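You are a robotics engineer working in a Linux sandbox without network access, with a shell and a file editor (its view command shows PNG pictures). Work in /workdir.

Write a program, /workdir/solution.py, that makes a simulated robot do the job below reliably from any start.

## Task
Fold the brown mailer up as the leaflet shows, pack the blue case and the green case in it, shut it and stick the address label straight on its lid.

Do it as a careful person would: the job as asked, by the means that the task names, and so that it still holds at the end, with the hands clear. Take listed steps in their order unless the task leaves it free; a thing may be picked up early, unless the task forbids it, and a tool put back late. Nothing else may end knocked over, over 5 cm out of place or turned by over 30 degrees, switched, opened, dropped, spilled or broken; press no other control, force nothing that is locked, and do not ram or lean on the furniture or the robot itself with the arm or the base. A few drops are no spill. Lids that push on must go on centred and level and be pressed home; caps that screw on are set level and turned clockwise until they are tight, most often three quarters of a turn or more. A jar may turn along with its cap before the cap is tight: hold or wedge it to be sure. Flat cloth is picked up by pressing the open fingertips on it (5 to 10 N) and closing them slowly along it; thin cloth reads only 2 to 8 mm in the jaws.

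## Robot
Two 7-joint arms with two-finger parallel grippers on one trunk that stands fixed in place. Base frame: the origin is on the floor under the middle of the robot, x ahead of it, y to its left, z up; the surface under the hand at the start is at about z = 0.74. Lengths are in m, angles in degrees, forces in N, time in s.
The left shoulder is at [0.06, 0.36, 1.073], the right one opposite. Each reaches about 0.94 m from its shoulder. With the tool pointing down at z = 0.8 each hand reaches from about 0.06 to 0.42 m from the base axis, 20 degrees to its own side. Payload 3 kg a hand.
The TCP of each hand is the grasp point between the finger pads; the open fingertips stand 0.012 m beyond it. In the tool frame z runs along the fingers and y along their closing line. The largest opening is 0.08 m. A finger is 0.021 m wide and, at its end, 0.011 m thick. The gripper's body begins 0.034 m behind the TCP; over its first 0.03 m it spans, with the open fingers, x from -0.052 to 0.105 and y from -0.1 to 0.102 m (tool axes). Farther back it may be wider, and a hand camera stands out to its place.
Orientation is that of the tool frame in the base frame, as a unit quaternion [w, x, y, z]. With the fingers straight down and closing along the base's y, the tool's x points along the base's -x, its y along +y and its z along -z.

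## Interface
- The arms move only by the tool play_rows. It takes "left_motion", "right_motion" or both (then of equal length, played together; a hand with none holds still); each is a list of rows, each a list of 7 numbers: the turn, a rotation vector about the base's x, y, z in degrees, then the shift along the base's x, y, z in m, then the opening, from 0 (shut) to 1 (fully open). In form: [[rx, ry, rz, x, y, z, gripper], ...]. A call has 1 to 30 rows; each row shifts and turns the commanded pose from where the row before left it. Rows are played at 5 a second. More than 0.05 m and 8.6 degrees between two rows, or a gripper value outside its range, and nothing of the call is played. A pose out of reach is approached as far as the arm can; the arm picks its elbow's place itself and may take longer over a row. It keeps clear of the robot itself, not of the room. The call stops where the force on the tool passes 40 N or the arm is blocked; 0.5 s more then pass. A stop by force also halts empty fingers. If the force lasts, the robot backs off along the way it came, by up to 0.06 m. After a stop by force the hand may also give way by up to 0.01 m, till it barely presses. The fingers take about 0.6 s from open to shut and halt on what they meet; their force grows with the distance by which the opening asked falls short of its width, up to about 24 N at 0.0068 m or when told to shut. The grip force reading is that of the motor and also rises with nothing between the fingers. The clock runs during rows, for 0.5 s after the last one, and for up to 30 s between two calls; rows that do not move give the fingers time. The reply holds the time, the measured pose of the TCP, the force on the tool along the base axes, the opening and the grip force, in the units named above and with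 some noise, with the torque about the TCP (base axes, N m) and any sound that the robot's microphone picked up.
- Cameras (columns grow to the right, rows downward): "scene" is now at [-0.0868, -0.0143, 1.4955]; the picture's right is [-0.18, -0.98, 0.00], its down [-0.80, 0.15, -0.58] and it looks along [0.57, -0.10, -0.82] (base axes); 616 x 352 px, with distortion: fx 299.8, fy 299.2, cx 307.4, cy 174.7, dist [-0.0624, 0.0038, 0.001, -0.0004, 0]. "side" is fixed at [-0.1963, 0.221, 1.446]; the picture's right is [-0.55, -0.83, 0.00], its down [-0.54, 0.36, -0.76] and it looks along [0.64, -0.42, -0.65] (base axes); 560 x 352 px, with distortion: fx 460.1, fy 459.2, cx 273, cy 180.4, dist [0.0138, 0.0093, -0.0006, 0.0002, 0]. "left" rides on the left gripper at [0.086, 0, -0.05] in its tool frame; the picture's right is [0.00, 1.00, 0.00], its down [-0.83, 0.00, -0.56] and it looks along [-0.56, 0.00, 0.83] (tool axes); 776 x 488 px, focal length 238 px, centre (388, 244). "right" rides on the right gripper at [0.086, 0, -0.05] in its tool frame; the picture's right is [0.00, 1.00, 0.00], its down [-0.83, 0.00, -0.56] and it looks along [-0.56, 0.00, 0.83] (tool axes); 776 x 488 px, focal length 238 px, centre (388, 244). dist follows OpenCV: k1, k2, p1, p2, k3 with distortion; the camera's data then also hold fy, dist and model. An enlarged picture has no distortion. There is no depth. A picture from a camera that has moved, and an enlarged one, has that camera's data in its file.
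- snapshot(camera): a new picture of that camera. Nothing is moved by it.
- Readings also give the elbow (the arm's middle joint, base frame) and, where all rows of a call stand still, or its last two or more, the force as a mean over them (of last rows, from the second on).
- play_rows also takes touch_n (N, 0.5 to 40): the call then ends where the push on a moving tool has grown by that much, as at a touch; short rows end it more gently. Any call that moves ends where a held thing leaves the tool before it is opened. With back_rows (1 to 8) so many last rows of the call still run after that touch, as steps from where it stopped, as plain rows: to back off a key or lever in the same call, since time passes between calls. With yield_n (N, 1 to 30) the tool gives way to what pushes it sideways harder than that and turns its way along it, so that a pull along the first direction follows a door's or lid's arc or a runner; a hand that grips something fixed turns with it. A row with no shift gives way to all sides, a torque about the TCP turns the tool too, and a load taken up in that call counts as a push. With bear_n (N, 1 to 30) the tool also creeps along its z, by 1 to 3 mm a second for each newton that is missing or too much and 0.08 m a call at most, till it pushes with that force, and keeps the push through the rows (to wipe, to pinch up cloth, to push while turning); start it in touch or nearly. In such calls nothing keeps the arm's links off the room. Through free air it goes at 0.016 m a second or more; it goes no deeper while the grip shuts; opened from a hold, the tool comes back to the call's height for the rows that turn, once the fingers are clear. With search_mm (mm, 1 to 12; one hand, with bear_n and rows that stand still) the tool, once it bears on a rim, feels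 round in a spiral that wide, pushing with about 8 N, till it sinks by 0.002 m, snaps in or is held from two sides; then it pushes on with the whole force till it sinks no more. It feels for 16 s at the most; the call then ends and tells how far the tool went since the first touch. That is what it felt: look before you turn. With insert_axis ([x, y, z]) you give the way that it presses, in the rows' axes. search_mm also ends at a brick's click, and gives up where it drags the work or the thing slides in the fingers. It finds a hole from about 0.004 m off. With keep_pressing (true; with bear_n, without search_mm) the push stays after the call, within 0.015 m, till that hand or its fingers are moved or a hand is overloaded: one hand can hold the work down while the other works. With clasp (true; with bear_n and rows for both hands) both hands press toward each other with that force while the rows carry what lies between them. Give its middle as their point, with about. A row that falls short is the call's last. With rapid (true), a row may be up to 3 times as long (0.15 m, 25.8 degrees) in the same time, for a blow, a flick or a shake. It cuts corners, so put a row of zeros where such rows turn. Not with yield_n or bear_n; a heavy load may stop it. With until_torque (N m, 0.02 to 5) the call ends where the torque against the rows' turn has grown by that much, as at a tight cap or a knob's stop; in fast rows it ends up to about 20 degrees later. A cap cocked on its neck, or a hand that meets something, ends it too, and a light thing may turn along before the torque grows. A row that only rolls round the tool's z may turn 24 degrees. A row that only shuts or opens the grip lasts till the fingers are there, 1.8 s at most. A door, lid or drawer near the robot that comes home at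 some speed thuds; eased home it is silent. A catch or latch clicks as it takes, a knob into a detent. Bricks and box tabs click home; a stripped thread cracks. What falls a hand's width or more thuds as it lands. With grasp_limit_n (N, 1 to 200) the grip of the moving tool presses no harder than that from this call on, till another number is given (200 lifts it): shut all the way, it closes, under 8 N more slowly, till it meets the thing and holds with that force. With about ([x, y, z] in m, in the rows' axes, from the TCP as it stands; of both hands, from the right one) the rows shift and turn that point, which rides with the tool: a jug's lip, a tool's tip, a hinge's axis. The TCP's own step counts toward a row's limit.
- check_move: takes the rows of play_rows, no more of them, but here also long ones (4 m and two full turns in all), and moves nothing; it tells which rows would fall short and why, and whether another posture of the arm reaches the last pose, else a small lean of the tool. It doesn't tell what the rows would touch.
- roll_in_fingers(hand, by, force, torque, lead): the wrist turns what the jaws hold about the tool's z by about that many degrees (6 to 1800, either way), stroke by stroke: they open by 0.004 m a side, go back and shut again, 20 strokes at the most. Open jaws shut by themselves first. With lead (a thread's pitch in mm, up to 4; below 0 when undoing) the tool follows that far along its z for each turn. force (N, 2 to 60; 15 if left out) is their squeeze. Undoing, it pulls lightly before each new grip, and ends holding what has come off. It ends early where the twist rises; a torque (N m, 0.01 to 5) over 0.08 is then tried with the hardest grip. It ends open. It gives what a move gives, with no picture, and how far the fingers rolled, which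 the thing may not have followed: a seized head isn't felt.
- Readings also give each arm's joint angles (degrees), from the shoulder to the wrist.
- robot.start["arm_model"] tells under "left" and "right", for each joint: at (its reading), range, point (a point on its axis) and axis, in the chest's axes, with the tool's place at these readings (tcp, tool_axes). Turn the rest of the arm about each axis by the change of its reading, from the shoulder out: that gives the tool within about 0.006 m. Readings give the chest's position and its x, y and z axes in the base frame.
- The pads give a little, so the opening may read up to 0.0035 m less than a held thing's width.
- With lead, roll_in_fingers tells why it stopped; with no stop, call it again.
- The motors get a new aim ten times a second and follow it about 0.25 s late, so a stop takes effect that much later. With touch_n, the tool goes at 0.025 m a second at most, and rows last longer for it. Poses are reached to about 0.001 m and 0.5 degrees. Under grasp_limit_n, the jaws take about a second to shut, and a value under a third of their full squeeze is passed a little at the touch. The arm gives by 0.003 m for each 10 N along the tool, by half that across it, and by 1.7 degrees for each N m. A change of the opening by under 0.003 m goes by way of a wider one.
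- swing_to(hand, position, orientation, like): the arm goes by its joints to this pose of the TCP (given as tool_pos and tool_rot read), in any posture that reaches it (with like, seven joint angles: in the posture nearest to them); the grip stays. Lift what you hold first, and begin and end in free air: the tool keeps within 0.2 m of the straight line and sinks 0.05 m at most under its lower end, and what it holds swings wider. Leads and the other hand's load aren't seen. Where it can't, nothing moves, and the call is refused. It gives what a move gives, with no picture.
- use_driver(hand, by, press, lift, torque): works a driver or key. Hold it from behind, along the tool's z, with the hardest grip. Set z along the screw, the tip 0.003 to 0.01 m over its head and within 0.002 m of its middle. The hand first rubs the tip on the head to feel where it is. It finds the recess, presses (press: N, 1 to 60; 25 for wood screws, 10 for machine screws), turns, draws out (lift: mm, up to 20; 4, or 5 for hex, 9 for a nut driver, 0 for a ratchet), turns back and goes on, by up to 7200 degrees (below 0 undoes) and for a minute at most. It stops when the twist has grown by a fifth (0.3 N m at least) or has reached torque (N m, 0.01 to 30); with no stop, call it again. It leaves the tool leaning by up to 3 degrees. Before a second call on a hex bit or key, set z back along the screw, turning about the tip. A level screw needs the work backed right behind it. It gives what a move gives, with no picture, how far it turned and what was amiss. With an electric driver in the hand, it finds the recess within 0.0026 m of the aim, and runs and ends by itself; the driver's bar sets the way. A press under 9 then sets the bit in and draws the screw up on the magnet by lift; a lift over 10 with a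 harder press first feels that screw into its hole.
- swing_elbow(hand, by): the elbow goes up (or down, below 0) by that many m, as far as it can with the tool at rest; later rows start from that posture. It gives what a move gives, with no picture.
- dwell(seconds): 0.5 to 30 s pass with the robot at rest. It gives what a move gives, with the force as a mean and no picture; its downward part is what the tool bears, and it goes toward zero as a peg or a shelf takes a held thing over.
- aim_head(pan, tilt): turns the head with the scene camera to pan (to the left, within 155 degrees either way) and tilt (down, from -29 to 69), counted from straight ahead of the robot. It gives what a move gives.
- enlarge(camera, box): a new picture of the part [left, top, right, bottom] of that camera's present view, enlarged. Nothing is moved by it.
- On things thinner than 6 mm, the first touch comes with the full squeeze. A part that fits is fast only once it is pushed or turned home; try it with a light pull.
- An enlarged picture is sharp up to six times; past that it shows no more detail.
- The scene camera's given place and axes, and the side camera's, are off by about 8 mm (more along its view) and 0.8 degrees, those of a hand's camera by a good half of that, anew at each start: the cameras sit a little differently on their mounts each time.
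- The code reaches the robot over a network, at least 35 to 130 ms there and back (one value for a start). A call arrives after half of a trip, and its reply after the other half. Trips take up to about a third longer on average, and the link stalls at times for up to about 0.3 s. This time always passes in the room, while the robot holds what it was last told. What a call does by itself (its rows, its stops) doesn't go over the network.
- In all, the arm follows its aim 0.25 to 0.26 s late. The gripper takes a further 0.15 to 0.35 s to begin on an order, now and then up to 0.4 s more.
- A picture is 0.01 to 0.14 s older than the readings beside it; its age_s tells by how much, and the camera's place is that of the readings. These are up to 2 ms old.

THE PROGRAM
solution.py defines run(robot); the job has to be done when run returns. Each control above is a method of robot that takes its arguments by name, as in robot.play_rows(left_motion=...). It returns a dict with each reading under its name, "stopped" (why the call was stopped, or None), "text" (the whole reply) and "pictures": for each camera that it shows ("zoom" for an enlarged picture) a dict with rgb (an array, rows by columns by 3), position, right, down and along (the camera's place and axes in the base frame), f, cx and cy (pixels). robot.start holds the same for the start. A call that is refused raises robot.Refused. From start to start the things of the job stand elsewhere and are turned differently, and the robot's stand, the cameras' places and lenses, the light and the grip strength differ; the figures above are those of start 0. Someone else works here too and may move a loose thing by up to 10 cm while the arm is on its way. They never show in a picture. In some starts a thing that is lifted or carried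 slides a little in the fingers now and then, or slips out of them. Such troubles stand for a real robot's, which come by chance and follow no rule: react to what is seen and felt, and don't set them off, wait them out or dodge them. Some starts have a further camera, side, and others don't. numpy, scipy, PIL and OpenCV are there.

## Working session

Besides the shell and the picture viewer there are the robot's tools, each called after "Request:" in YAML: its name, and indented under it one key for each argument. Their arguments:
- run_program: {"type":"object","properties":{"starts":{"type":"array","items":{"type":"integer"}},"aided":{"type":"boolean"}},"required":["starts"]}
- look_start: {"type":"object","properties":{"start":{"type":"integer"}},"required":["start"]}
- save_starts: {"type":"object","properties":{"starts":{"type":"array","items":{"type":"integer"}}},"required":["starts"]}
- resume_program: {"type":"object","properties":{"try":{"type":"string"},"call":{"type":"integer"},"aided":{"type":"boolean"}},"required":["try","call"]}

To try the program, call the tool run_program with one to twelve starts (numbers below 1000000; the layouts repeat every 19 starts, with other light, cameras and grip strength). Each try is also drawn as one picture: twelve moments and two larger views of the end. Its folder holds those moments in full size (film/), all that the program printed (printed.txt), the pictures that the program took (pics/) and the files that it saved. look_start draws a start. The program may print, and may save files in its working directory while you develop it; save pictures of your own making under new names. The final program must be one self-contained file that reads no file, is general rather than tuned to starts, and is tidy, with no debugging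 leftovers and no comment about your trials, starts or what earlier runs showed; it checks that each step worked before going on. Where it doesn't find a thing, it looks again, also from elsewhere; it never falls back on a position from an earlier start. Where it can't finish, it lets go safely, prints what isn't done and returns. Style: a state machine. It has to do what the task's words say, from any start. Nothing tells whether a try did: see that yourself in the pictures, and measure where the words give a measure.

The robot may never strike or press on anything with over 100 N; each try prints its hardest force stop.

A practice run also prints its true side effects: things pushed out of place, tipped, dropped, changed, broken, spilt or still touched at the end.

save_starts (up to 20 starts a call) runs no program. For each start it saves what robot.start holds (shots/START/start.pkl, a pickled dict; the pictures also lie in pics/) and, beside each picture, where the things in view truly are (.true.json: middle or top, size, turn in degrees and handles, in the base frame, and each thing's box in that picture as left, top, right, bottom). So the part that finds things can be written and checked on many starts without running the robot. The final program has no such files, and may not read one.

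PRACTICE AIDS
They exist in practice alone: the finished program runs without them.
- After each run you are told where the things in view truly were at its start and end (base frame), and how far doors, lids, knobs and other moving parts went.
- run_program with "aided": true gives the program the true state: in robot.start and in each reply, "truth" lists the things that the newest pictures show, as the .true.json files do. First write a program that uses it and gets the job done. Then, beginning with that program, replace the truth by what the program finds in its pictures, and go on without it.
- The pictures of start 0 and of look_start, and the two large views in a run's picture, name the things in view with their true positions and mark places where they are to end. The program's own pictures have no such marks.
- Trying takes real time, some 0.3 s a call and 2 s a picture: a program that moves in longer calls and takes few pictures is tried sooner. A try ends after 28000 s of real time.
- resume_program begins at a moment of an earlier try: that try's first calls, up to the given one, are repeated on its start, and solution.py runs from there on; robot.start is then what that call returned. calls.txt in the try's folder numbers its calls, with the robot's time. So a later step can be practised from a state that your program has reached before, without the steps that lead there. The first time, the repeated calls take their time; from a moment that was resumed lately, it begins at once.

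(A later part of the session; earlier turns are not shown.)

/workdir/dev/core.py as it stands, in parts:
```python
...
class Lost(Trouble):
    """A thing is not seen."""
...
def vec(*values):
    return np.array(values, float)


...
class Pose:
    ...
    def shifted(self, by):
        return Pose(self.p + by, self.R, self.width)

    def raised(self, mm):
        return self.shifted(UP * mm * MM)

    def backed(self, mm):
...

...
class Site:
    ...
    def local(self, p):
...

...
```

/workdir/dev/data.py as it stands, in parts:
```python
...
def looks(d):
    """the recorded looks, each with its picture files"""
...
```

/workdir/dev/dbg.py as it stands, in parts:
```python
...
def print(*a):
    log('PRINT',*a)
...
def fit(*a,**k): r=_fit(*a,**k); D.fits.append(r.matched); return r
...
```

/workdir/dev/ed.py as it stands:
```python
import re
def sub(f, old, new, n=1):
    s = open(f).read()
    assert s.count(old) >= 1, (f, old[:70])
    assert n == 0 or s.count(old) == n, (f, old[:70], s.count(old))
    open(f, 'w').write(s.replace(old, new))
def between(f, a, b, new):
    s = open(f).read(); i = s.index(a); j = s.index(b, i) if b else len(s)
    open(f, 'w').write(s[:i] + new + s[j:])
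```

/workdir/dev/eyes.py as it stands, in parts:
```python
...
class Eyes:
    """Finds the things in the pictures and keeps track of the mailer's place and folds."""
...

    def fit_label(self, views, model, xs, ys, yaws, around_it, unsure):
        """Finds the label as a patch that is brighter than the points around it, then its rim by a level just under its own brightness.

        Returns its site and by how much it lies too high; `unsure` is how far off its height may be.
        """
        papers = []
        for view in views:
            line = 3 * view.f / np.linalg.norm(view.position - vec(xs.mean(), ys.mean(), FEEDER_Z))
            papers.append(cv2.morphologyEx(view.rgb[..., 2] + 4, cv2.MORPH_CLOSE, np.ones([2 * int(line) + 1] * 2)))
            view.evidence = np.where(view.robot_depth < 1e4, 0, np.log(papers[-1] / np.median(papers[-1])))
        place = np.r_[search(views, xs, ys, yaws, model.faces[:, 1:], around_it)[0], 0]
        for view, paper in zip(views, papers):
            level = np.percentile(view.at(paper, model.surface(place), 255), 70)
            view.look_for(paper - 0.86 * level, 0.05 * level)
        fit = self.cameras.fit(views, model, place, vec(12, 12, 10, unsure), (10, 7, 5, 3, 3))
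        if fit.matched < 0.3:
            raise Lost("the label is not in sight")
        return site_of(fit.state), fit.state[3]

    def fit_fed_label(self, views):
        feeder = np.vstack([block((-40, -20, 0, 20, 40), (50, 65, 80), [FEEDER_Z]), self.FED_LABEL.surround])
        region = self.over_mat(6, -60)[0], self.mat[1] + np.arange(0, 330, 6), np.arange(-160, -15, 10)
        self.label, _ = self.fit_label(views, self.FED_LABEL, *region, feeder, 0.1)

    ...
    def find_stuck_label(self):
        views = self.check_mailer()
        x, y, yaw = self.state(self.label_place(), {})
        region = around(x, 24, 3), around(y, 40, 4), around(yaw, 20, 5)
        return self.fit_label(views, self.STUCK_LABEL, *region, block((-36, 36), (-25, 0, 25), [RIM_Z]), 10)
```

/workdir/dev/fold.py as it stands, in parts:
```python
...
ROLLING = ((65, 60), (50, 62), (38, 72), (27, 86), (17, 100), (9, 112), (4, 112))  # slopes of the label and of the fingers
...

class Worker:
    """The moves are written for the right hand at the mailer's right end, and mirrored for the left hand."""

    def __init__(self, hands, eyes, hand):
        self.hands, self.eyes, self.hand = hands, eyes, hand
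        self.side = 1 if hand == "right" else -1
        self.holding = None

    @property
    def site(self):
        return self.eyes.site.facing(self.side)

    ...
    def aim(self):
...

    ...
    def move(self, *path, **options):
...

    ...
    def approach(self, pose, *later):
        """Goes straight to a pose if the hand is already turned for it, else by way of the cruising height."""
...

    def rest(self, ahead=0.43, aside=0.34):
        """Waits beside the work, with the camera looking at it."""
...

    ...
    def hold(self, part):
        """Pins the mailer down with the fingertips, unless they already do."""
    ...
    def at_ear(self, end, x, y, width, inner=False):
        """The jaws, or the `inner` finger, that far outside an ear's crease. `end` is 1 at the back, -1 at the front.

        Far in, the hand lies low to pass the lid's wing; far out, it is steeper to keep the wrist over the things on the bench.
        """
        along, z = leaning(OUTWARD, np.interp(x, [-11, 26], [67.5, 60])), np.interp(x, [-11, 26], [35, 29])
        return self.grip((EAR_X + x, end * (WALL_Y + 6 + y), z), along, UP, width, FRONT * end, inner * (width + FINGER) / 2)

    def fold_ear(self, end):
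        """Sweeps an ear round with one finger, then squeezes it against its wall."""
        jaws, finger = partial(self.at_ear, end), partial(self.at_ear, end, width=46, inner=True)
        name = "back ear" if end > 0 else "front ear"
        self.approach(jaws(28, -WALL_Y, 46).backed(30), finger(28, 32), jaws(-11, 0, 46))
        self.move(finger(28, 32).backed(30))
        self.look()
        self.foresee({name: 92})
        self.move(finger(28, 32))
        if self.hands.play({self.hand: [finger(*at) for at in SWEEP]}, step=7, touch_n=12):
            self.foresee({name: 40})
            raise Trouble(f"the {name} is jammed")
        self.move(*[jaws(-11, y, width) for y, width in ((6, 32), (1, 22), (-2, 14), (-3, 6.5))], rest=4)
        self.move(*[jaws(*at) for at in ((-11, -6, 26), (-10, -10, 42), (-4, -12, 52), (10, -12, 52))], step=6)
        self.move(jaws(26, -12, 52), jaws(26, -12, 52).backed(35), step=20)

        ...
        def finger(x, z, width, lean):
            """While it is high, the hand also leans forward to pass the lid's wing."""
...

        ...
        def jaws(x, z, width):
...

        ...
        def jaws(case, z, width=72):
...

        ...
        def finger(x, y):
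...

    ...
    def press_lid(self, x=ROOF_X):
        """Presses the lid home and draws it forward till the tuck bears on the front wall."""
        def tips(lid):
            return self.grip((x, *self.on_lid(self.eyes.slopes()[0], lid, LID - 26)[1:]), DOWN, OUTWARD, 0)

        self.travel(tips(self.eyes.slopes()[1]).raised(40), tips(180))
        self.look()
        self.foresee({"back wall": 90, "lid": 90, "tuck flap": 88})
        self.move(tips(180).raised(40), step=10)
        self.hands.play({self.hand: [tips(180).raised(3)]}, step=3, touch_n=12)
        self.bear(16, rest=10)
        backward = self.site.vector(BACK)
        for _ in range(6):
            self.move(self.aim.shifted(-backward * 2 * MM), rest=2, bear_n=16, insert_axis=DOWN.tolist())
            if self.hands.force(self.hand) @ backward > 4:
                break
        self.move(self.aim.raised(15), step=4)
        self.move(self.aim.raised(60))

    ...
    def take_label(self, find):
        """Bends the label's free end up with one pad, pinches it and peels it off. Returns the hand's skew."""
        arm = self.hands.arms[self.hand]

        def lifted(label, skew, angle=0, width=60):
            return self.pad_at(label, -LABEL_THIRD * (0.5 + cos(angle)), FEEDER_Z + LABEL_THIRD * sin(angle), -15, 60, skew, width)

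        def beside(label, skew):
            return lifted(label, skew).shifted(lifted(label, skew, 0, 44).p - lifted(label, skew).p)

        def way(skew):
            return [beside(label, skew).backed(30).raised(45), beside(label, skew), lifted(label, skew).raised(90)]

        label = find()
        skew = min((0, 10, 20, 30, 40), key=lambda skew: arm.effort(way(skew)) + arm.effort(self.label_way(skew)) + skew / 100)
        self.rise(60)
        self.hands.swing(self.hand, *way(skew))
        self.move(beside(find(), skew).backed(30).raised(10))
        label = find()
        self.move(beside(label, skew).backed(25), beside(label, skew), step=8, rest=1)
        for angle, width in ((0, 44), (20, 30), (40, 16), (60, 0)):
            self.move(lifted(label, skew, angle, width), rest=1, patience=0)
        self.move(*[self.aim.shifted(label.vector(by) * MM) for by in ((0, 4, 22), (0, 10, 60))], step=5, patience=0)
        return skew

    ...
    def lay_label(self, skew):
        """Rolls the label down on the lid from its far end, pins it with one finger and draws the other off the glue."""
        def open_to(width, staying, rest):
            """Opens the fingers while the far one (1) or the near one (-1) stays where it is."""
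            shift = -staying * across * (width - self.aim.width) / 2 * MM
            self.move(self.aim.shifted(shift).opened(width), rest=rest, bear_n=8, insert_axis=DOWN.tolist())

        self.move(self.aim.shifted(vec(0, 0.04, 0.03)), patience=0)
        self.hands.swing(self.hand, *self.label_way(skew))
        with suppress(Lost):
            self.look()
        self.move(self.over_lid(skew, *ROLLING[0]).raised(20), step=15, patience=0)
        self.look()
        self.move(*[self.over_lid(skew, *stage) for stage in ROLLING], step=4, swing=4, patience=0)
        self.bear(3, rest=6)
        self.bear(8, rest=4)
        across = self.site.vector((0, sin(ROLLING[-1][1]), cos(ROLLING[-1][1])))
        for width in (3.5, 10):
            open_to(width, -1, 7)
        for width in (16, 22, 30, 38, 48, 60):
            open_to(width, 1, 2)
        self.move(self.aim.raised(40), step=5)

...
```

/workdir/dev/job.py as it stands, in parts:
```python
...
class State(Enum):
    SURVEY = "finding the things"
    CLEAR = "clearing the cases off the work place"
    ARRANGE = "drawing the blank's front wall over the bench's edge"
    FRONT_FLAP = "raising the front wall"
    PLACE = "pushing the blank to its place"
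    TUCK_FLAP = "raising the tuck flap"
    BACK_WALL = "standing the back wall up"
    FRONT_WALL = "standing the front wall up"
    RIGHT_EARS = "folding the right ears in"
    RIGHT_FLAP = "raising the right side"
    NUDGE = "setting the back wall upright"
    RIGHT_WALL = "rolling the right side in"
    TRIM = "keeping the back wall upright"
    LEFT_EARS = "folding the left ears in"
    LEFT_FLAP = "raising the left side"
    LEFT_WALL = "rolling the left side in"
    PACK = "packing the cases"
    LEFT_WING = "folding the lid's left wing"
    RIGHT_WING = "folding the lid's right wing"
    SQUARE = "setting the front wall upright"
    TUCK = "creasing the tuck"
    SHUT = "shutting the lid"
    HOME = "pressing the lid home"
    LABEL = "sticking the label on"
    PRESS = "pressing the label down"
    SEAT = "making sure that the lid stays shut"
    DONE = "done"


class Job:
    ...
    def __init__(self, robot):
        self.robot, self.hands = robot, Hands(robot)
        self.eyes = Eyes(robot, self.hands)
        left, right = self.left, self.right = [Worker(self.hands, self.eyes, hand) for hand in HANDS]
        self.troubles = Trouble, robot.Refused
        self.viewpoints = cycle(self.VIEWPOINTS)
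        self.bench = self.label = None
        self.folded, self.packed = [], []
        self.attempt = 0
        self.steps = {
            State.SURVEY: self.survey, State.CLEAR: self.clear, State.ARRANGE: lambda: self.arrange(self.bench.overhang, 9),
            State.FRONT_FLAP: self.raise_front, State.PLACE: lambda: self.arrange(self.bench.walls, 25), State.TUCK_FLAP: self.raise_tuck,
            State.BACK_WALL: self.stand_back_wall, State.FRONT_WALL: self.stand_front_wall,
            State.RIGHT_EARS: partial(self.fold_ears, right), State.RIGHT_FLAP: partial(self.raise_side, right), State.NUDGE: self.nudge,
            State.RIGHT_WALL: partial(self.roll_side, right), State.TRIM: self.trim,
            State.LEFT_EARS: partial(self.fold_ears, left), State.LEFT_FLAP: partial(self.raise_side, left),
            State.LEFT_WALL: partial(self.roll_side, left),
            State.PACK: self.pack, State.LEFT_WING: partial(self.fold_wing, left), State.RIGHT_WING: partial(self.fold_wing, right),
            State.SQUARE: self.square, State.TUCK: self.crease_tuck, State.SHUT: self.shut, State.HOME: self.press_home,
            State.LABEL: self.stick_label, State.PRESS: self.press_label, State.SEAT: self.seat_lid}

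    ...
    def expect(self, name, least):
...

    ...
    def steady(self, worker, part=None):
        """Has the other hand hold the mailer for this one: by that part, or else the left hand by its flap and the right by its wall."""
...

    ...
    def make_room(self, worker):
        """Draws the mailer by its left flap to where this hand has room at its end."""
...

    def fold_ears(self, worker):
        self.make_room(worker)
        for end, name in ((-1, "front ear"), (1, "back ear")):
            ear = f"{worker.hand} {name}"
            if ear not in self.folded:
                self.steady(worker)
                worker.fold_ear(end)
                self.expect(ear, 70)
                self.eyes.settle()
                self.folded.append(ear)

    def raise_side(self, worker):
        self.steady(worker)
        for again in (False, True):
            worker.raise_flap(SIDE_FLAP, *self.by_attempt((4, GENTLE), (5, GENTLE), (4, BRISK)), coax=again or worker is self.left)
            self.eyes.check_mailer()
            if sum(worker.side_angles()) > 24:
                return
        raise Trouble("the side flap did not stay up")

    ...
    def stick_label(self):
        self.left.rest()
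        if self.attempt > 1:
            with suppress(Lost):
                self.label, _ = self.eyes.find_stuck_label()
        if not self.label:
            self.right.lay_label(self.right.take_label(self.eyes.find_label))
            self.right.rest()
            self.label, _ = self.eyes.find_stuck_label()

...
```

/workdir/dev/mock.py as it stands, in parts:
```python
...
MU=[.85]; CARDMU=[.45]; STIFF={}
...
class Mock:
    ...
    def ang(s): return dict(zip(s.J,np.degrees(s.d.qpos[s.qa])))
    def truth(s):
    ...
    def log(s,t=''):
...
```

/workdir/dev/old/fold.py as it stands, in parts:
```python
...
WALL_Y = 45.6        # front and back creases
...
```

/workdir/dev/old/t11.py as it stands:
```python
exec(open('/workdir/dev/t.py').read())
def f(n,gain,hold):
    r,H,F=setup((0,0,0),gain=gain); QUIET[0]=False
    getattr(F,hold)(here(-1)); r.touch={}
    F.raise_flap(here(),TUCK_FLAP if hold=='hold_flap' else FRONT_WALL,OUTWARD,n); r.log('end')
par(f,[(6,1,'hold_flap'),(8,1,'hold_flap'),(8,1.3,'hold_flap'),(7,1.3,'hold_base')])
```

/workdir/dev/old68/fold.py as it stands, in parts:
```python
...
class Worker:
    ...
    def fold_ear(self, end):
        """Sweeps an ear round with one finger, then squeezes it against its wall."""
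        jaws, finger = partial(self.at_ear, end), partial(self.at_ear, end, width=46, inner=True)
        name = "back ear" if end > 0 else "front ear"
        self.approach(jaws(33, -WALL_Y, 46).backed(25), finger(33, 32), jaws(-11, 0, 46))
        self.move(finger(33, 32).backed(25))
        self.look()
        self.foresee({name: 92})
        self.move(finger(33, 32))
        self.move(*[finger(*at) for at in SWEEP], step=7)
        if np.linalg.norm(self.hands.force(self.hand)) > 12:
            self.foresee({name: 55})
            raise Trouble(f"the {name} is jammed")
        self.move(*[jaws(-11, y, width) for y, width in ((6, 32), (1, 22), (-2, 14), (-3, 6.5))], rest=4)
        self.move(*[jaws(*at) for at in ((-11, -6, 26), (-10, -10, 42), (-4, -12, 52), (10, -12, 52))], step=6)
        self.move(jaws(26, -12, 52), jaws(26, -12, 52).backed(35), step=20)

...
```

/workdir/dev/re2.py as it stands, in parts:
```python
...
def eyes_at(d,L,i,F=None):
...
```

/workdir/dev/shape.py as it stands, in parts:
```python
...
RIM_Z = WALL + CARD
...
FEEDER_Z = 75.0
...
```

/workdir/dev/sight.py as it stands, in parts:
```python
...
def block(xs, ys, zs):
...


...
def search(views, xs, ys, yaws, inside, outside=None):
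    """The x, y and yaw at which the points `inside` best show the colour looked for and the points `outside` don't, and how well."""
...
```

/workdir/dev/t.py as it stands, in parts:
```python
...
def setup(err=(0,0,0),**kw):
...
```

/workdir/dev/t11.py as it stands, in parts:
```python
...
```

```bash
cd /workdir/dev; cat > /tmp/e.py <<'EOF'
from ed import *
f='fold.py'
between(f,'SWEEP = ','\n\n\nclass Worker','''SWEEP = ((34, 12), (34, 2), (30, -8), (24, -14), (18, -18), (12, -20), (6, -20), (0, -19), (-5, -17), (-11, -15))  # of a finger round an ear''')
sub(f,'np.interp(x, [-11, 26], [35, 29])','np.interp(x, [-11, 26], [35, 27])')
sub(f,'''        """Sweeps an ear round with one finger, then squeezes it against its wall."""''',
'''        """Sweeps an ear round with one finger, then squeezes it against its wall.

        The finger slides in toward the crease on its way, so that its friction keeps the wall from tipping over with the ear.
        """''')
sub(f,'''        self.approach(jaws(28, -WALL_Y, 46).backed(30), finger(28, 32), jaws(-11, 0, 46))
        self.move(finger(28, 32).backed(30))''','''        self.approach(jaws(33, -WALL_Y, 46).backed(25), finger(33, 32), jaws(-11, 0, 46))
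        self.move(finger(33, 32).backed(25))''')
sub(f,'self.move(finger(28, 32))','self.move(finger(33, 32))')
sub(f,'@ backward > 4:','@ backward > 6.5:')
sub(f,'self.move(lifted(label, skew, angle, width), rest=1, patience=0)','self.move(lifted(label, skew, angle, width), rest=1)')
sub(f,'for by in ((0, 4, 22), (0, 10, 60))], step=5, patience=0)','for by in ((0, 4, 22), (0, 10, 60))], step=5)')
sub(f,'self.move(self.aim.shifted(vec(0, 0.04, 0.03)), patience=0)','self.move(self.aim.shifted(vec(0, 0.04, 0.03)))')
sub(f,'.raised(20), step=15, patience=0)','.raised(20), step=15)')
sub(f,'for stage in ROLLING], step=4, swing=4, patience=0)','for stage in ROLLING], step=4, swing=4)')
f='job.py'
sub(f,'''    RIGHT_EARS = "folding the right ears in"
''','''    RIGHT_FRONT_EAR = "folding the right front ear in"
    RIGHT_BACK_EAR = "folding the right back ear in"
''')
sub(f,'''    LEFT_EARS = "folding the left ears in"
''','''    LEFT_FRONT_EAR = "folding the left front ear in"
    LEFT_BACK_EAR = "folding the left back ear in"
''')
sub(f,'''            State.RIGHT_EARS: partial(self.fold_ears, right), State.RIGHT_FLAP: partial(self.raise_side, right), State.NUDGE: self.nudge,
''','''            State.RIGHT_FRONT_EAR: partial(self.fold_ear, right, -1), State.RIGHT_BACK_EAR: partial(self.fold_ear, right, 1),
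            State.RIGHT_FLAP: partial(self.raise_side, right), State.NUDGE: self.nudge,
''')
sub(f,'''            State.LEFT_EARS: partial(self.fold_ears, left), State.LEFT_FLAP: partial(self.raise_side, left),
            State.LEFT_WALL: partial(self.roll_side, left),
''','''            State.LEFT_FRONT_EAR: partial(self.fold_ear, left, -1), State.LEFT_BACK_EAR: partial(self.fold_ear, left, 1),
            State.LEFT_FLAP: partial(self.raise_side, left), State.LEFT_WALL: partial(self.roll_side, left),
''')
sub(f,'self.folded, self.packed = [], []','self.packed = []')
between(f,'    def fold_ears(self, worker):','    def raise_side','''    def fold_ear(self, worker, end):
        if end < 0:
            self.make_room(worker)
        self.steady(worker)
        worker.fold_ear(end)
        self.expect(f"{worker.hand} {'back' if end > 0 else 'front'} ear", 70)

''')
sub(f,'''        if self.attempt > 1:
            with suppress(Lost):
                self.label, _ =''','''        if self.attempt > 1:
            self.right.rest()
            with suppress(Lost):
                self.label, _ =''')
f='eyes.py'
sub(f,'''        place = np.r_[search(views, xs, ys, yaws, model.faces[:, 1:], around_it)[0], 0]
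''','''        place, contrast = search(views, xs, ys, yaws, model.faces[:, 1:], around_it)
        place = np.r_[place, 0]
''')
sub(f,'''        if fit.matched < 0.3:
            raise Lost("the label is not in sight")''','''        if contrast * len(views) < 0.8 or fit.matched < 0.3:
            raise Lost("the label is not in sight")''')
EOF
PYTHONPATH=. python /tmp/e.py
cat > v12.py <<'EOF'
from re2 import *
def go(d):
    L=looks(d); out=[]; S=[]
    def search2(*a):
        r=search0(*a); S.append(r[1]*len(a[0])); return r
    g=Eyes.fit_label.__globals__; search0=g['search']; g['search']=search2
    E0=None
    for i,l in enumerate(L['looks']):
        if l['kind'] in('survey','find_label'):
            E,l=eyes_at(d,L,i); 
            if E0: E.scene=E0.scene
            try: getattr(E,l['kind'])(); out.append('%s%.1f'%(l['kind'][0],S[-1]))
            except Lost as e: out.append('LOST(%s %.1f)'%(e,S[-1]))
            if l['kind']=='survey': E0=E
    g['search']=search0
    return d[-8:]+' '+' '.join(out)
from multiprocessing import Pool
for r in Pool(2).imap(go,sorted(glob.glob(sys.argv[1]))): print(r,end='; ',flush=True)
EOF
timeout 500 python v12.py '/workdir/data/06[89]/*'
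```

```text
_start19 s2.0 f1.2 f1.0 f0.9; _start20 s1.8 LOST(the label is not in sight 0.4) f1.9 f1.4; _start22 s1.9 f1.1 f0.9 LOST(the label is not in sight 0.7); _start24 s1.8 f1.1 f1.4 f1.6; _start25 s3.0; _start26 s1.9 f1.1 f1.5 f1.5; _start28 s2.0; _start32 s1.2 f1.2 f1.9 f1.4; _start33 s2.0 f1.2 f1.9 f1.5; _start34 s2.1; _start35 s2.0 f1.1 f1.5 f1.5; 8_start4 s2.3 f1.2 f1.8 f1.5; _start21 s1.7 f1.3 f1.8 f1.4; _start25 s3.0 f0.9 f1.0 f1.0; _start27 s1.3 f0.9 f1.6 f1.4; _start28 s2.0 f1.2 f1.1 f1.1; _start29 LOST(the green case is not in sight 1.4) s2.2 LOST(the label is not in sight 0.8) f1.2 f1.1; _start30 s1.9 f1.2 f1.6 f1.6; _start31 s1.5 f1.1 f1.5 f1.4; _start34 s2.1 f1.2 f1.9 f1.4; _start36 s2.0 f1.2 f1.7 f1.4; _start37 s1.5 f1.1 f1.5 f1.4; _start42 s2.2 f1.2 f1.8 f1.5; _start52 s1.9 f1.2 f1.9 f1.5; 
```

```bash
cd /workdir/dev; timeout 560 python t11.py "[(0,0,1),(0,0,-1),(0,3,1),(0,-3,1),(0,4,-1),(0,-3,-1)]" | paste - -
```

```text
(0, 0, 1)	rbe=83(147) bw=73(84) Rfin-rbe:4 Rpad-rbe:16 Rblo-rwt:9 Rpad-bw:12
(0, 0, -1)	rfe=83(147) fw=73(84) Rfin-rfe:4 Rpad-rfe:16 Rblo-rwt:9 Rpad-fw:11
(0, 3, 1)	rbe=80(144) bw=79(83) Rfin-rbe:4 Rpad-bw:11 Rpad-rbe:8
(0, -3, 1)	rbe=97(170) bw=73(85) Rfin-rbe:4 Rpad-rbe:13 Rblo-rwt:8 Rpad-bw:8 Rblo-row:3
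(0, 4, -1)	rfe=76(139) fw=79(83) Rfin-rfe:5 Rpad-fw:11 Rpad-rfe:8
(0, -3, -1)	rfe=97(169) fw=73(85) Rfin-rfe:5 Rpad-rfe:13 Rblo-rwt:8 Rpad-fw:8 Rblo-riw:0 Rblo-row:3
```

```bash
cd /workdir/dev; cat > /tmp/e.py <<'EOF'
from ed import *
f='eyes.py'
between(f,'    def fit_label(self','        papers = []','''    def fit_label(self, views, model, region, around_it, unsure=0.1, least=0.0):
        """Finds the label as a patch that is brighter than the points around it, then its rim by a level just under its own brightness.

        Returns its site and by how much it lies too high. `unsure` is how far off its height may be, `least` the contrast that it must have.
        """
''')
sub(f,'vec(xs.mean(), ys.mean(), FEEDER_Z)','vec(region[0].mean(), region[1].mean(), FEEDER_Z)')
sub(f,'search(views, xs, ys, yaws, model.faces[:, 1:], around_it)','search(views, *region, model.faces[:, 1:], around_it)')
sub(f,'if contrast * len(views) < 0.8 or','if contrast < least or')
sub(f,'*region, feeder, 0.1)','region, feeder)')
sub(f,'*region, block((-36, 36), (-25, 0, 25), [RIM_Z]), 10)','region, block((-36, 36), (-25, 0, 25), [RIM_Z]), unsure=10, least=0.28)')
EOF
PYTHONPATH=. python /tmp/e.py
cat > t13.py <<'EOF'
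from t import *
import mock,t
def ear(dx,end,sweep=None,wall=80):
    mock.MU[0]=.9
    if sweep: t.SWEEP=sweep
    r,L,R=setup((dx,0,0),sets=dict(fw=wall+4,bw=wall+4,lid=4,rfe=92 if end>0 else -13,rbe=-13,lbe=-13,lfe=-13),dahl=0)
    with contextlib.redirect_stdout(io.StringIO()): L.hold('flap'); r.log('held')
    n='rbe' if end>0 else 'rfe'; w='bw' if end>0 else 'fw'; pr=r.play_rows
    def rows(right_motion,**k):
        for row in right_motion:
            o=pr(right_motion=[row],**k); a=r.ang(); T=r.truth()[0]
            print('p%s w%.0f %s=%.0f %s=%.0f tilt%.1f'%(R.site.local(o['right_tool_pos']).round(),o['right_gripper_width']*1000,n,a[n],w,a[w],T['tilt']),' '.join('%s:%.0f'%kv for kv in r.touch.items() if kv[1]>.5 and kv[0][0]=='R')); r.touch={}
        print('--'); return o
    mv=R.look
    def look(): r.play_rows=rows
    R.look=look; R.fold_ear(end)
ear(*eval(sys.argv[1]))
EOF
timeout 300 python t13.py "(0,1)"
```

```text
p[124. 112.  33.] w46 rbe=-12 bw=81 tilt0.1 
--
p[124. 106.  33.] w46 rbe=-12 bw=81 tilt0.1 
p[124.  99.  33.] w46 rbe=-10 bw=81 tilt0.1 Rfin-rbe:1
p[125.  92.  33.] w46 rbe=-1 bw=82 tilt0.1 Rfin-rbe:1
p[125.  87.  33.] w46 rbe=5 bw=83 tilt0.2 Rfin-rbe:1
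p[124.  83.  33.] w46 rbe=11 bw=84 tilt0.4 Rfin-rbe:1
p[123.  77.  33.] w46 rbe=19 bw=83 tilt0.0 Rfin-rbe:1
p[121.  72.  33.] w46 rbe=26 bw=84 tilt0.0 Rfin-rbe:1
p[118.  69.  33.] w46 rbe=33 bw=83 tilt0.0 Rfin-rbe:2
p[115.  66.  33.] w46 rbe=43 bw=83 tilt0.0 Rfin-rbe:2
p[112.  64.  34.] w46 rbe=51 bw=82 tilt0.1 Rfin-rbe:2
p[109.  62.  35.] w46 rbe=59 bw=82 tilt0.2 Rfin-rbe:2
p[104.  60.  36.] w46 rbe=73 bw=81 tilt0.4 Rfin-rbe:2
p[98. 60. 37.] w46 rbe=85 bw=80 tilt0.6 Rfin-rbe:2
p[92. 61. 38.] w46 rbe=99 bw=79 tilt1.1 Rfin-rbe:4
p[88. 63. 39.] w46 rbe=114 bw=78 tilt1.6 Rfin-rbe:4
p[82. 65. 40.] w46 rbe=132 bw=78 tilt2.4 Rfin-rbe:4 Rpad-rbe:4
--
p[81. 58. 40.] w32 rbe=128 bw=74 tilt2.2 Rpad-rbe:4 Rfin-rbe:1
p[81. 53. 40.] w22 rbe=128 bw=69 tilt2.0 Rfin-rbe:2 Rpad-rbe:3 Rblo-rwt:3
p[82. 51. 40.] w16 rbe=135 bw=71 tilt1.7 Rfin-rbe:2 Rpad-rbe:6 Rblo-rwt:3 Rpad-bw:7
p[82. 49. 40.] w11 rbe=150 bw=75 tilt1.5 Rpad-rbe:15 Rblo-rwt:9 Rpad-bw:11
p[82. 49. 40.] w10 rbe=152 bw=75 tilt1.5 Rpad-bw:10 Rpad-rbe:15 Rblo-rwt:9
p[82. 49. 40.] w10 rbe=154 bw=75 tilt1.4 Rpad-bw:9 Rpad-rbe:15 Rblo-rwt:8
p[82. 49. 40.] w10 rbe=156 bw=75 tilt1.4 Rpad-bw:9 Rpad-rbe:15 Rblo-rwt:7
p[82. 49. 40.] w10 rbe=157 bw=75 tilt1.4 Rpad-bw:8 Rpad-rbe:15 Rblo-rwt:7
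--
p[82. 47. 40.] w26 rbe=128 bw=74 tilt1.3 Rpad-bw:2 Rpad-rbe:9 Rblo-rwt:4
p[82. 43. 39.] w42 rbe=117 bw=74 tilt1.3 Rfin-rbe:2 Rpad-rbe:2 Rblo-rwt:3
p[84. 42. 39.] w52 rbe=110 bw=74 tilt1.1 Rfin-rbe:1 Rblo-rwt:3
p[87. 40. 38.] w52 rbe=104 bw=73 tilt0.2 Rfin-rbe:1 Rblo-rwt:3
p[92. 40. 38.] w52 rbe=97 bw=73 tilt0.1 
p[96. 40. 37.] w52 rbe=90 bw=73 tilt0.1 
p[101.  40.  36.] w52 rbe=89 bw=73 tilt0.1 
--
p[116.  40.  33.] w52 rbe=89 bw=73 tilt0.1 
p[131.  40.  42.] w52 rbe=89 bw=73 tilt0.1 
p[146.  40.  50.] w52 rbe=89 bw=73 tilt0.1 
--
```

```bash
cd /workdir/dev && ls && wc -l *.py | tail -60 && cat mk.sh
```

```text
c1.py
clear.py
consts.py
core.py
data.py
dbg.py
e32.py
e40.py
e41.py
e42.py
e50.py
ed.py
eyes.py
fold.py
g.py
job.py
kin.py
lay.py
lib.py
lk.py
m.py
mk.sh
mo.py
mock.py
mont.py
obst.py
off.py
old
old65
old66
old68
ortho.py
p
pipe.py
pr.sh
pv.py
re2.py
rp.py
rs.py
sec.sh
shape.py
sight.py
smoke.py
st1.py
stub.py
sum.sh
t.py
t1.py
t10.py
t11.py
t12.py
t13.py
t2.py
t3.py
t4.py
t5.py
t6.py
t7.py
t8.py
t9.py
v1.py
v10.py
v11.py
v12.py
v2.py
v3.py
v4.py
v5.py
v6.py
v7.py
v8.py
v9.py
    22 data.py
    89 dbg.py
    42 e32.py
    60 e40.py
    23 e41.py
    14 e42.py
     1 e50.py
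     9 ed.py
   265 eyes.py
   669 fold.py
     8 g.py
   385 job.py
   117 kin.py
    15 lay.py
    90 lib.py
    15 lk.py
     7 m.py
    11 mo.py
   179 mock.py
    16 mont.py
    26 obst.py
    24 off.py
    20 ortho.py
    72 pipe.py
    12 pv.py
    13 re2.py
    52 rp.py
     9 rs.py
    41 shape.py
   295 sight.py
    15 smoke.py
    12 st1.py
   100 stub.py
    48 t.py
    19 t1.py
    22 t10.py
    15 t11.py
    19 t12.py
    17 t13.py
    10 t2.py
    12 t3.py
    25 t4.py
     5 t5.py
     8 t6.py
    15 t7.py
    16 t8.py
    16 t9.py
    18 v1.py
    11 v10.py
    14 v11.py
    18 v12.py
    12 v2.py
     9 v3.py
    19 v4.py
    25 v5.py
    11 v6.py
    19 v7.py
    18 v8.py
    14 v9.py
  3457 total
#!/bin/bash
# mk.sh [extra.py] : debug build;  mk.sh final : tidy build
cd /workdir/dev
if [ "$1" = final ]; then cat core.py kin.py shape.py sight.py eyes.py fold.py job.py > ../solution.py
else cat core.py kin.py shape.py sight.py eyes.py fold.py job.py dbg.py consts.py "$@" > ../solution.py; fi
python -c "exec(compile(open('/workdir/solution.py').read(),'s','exec'))"; python -m pyflakes ../solution.py 2>/dev/null | head
```

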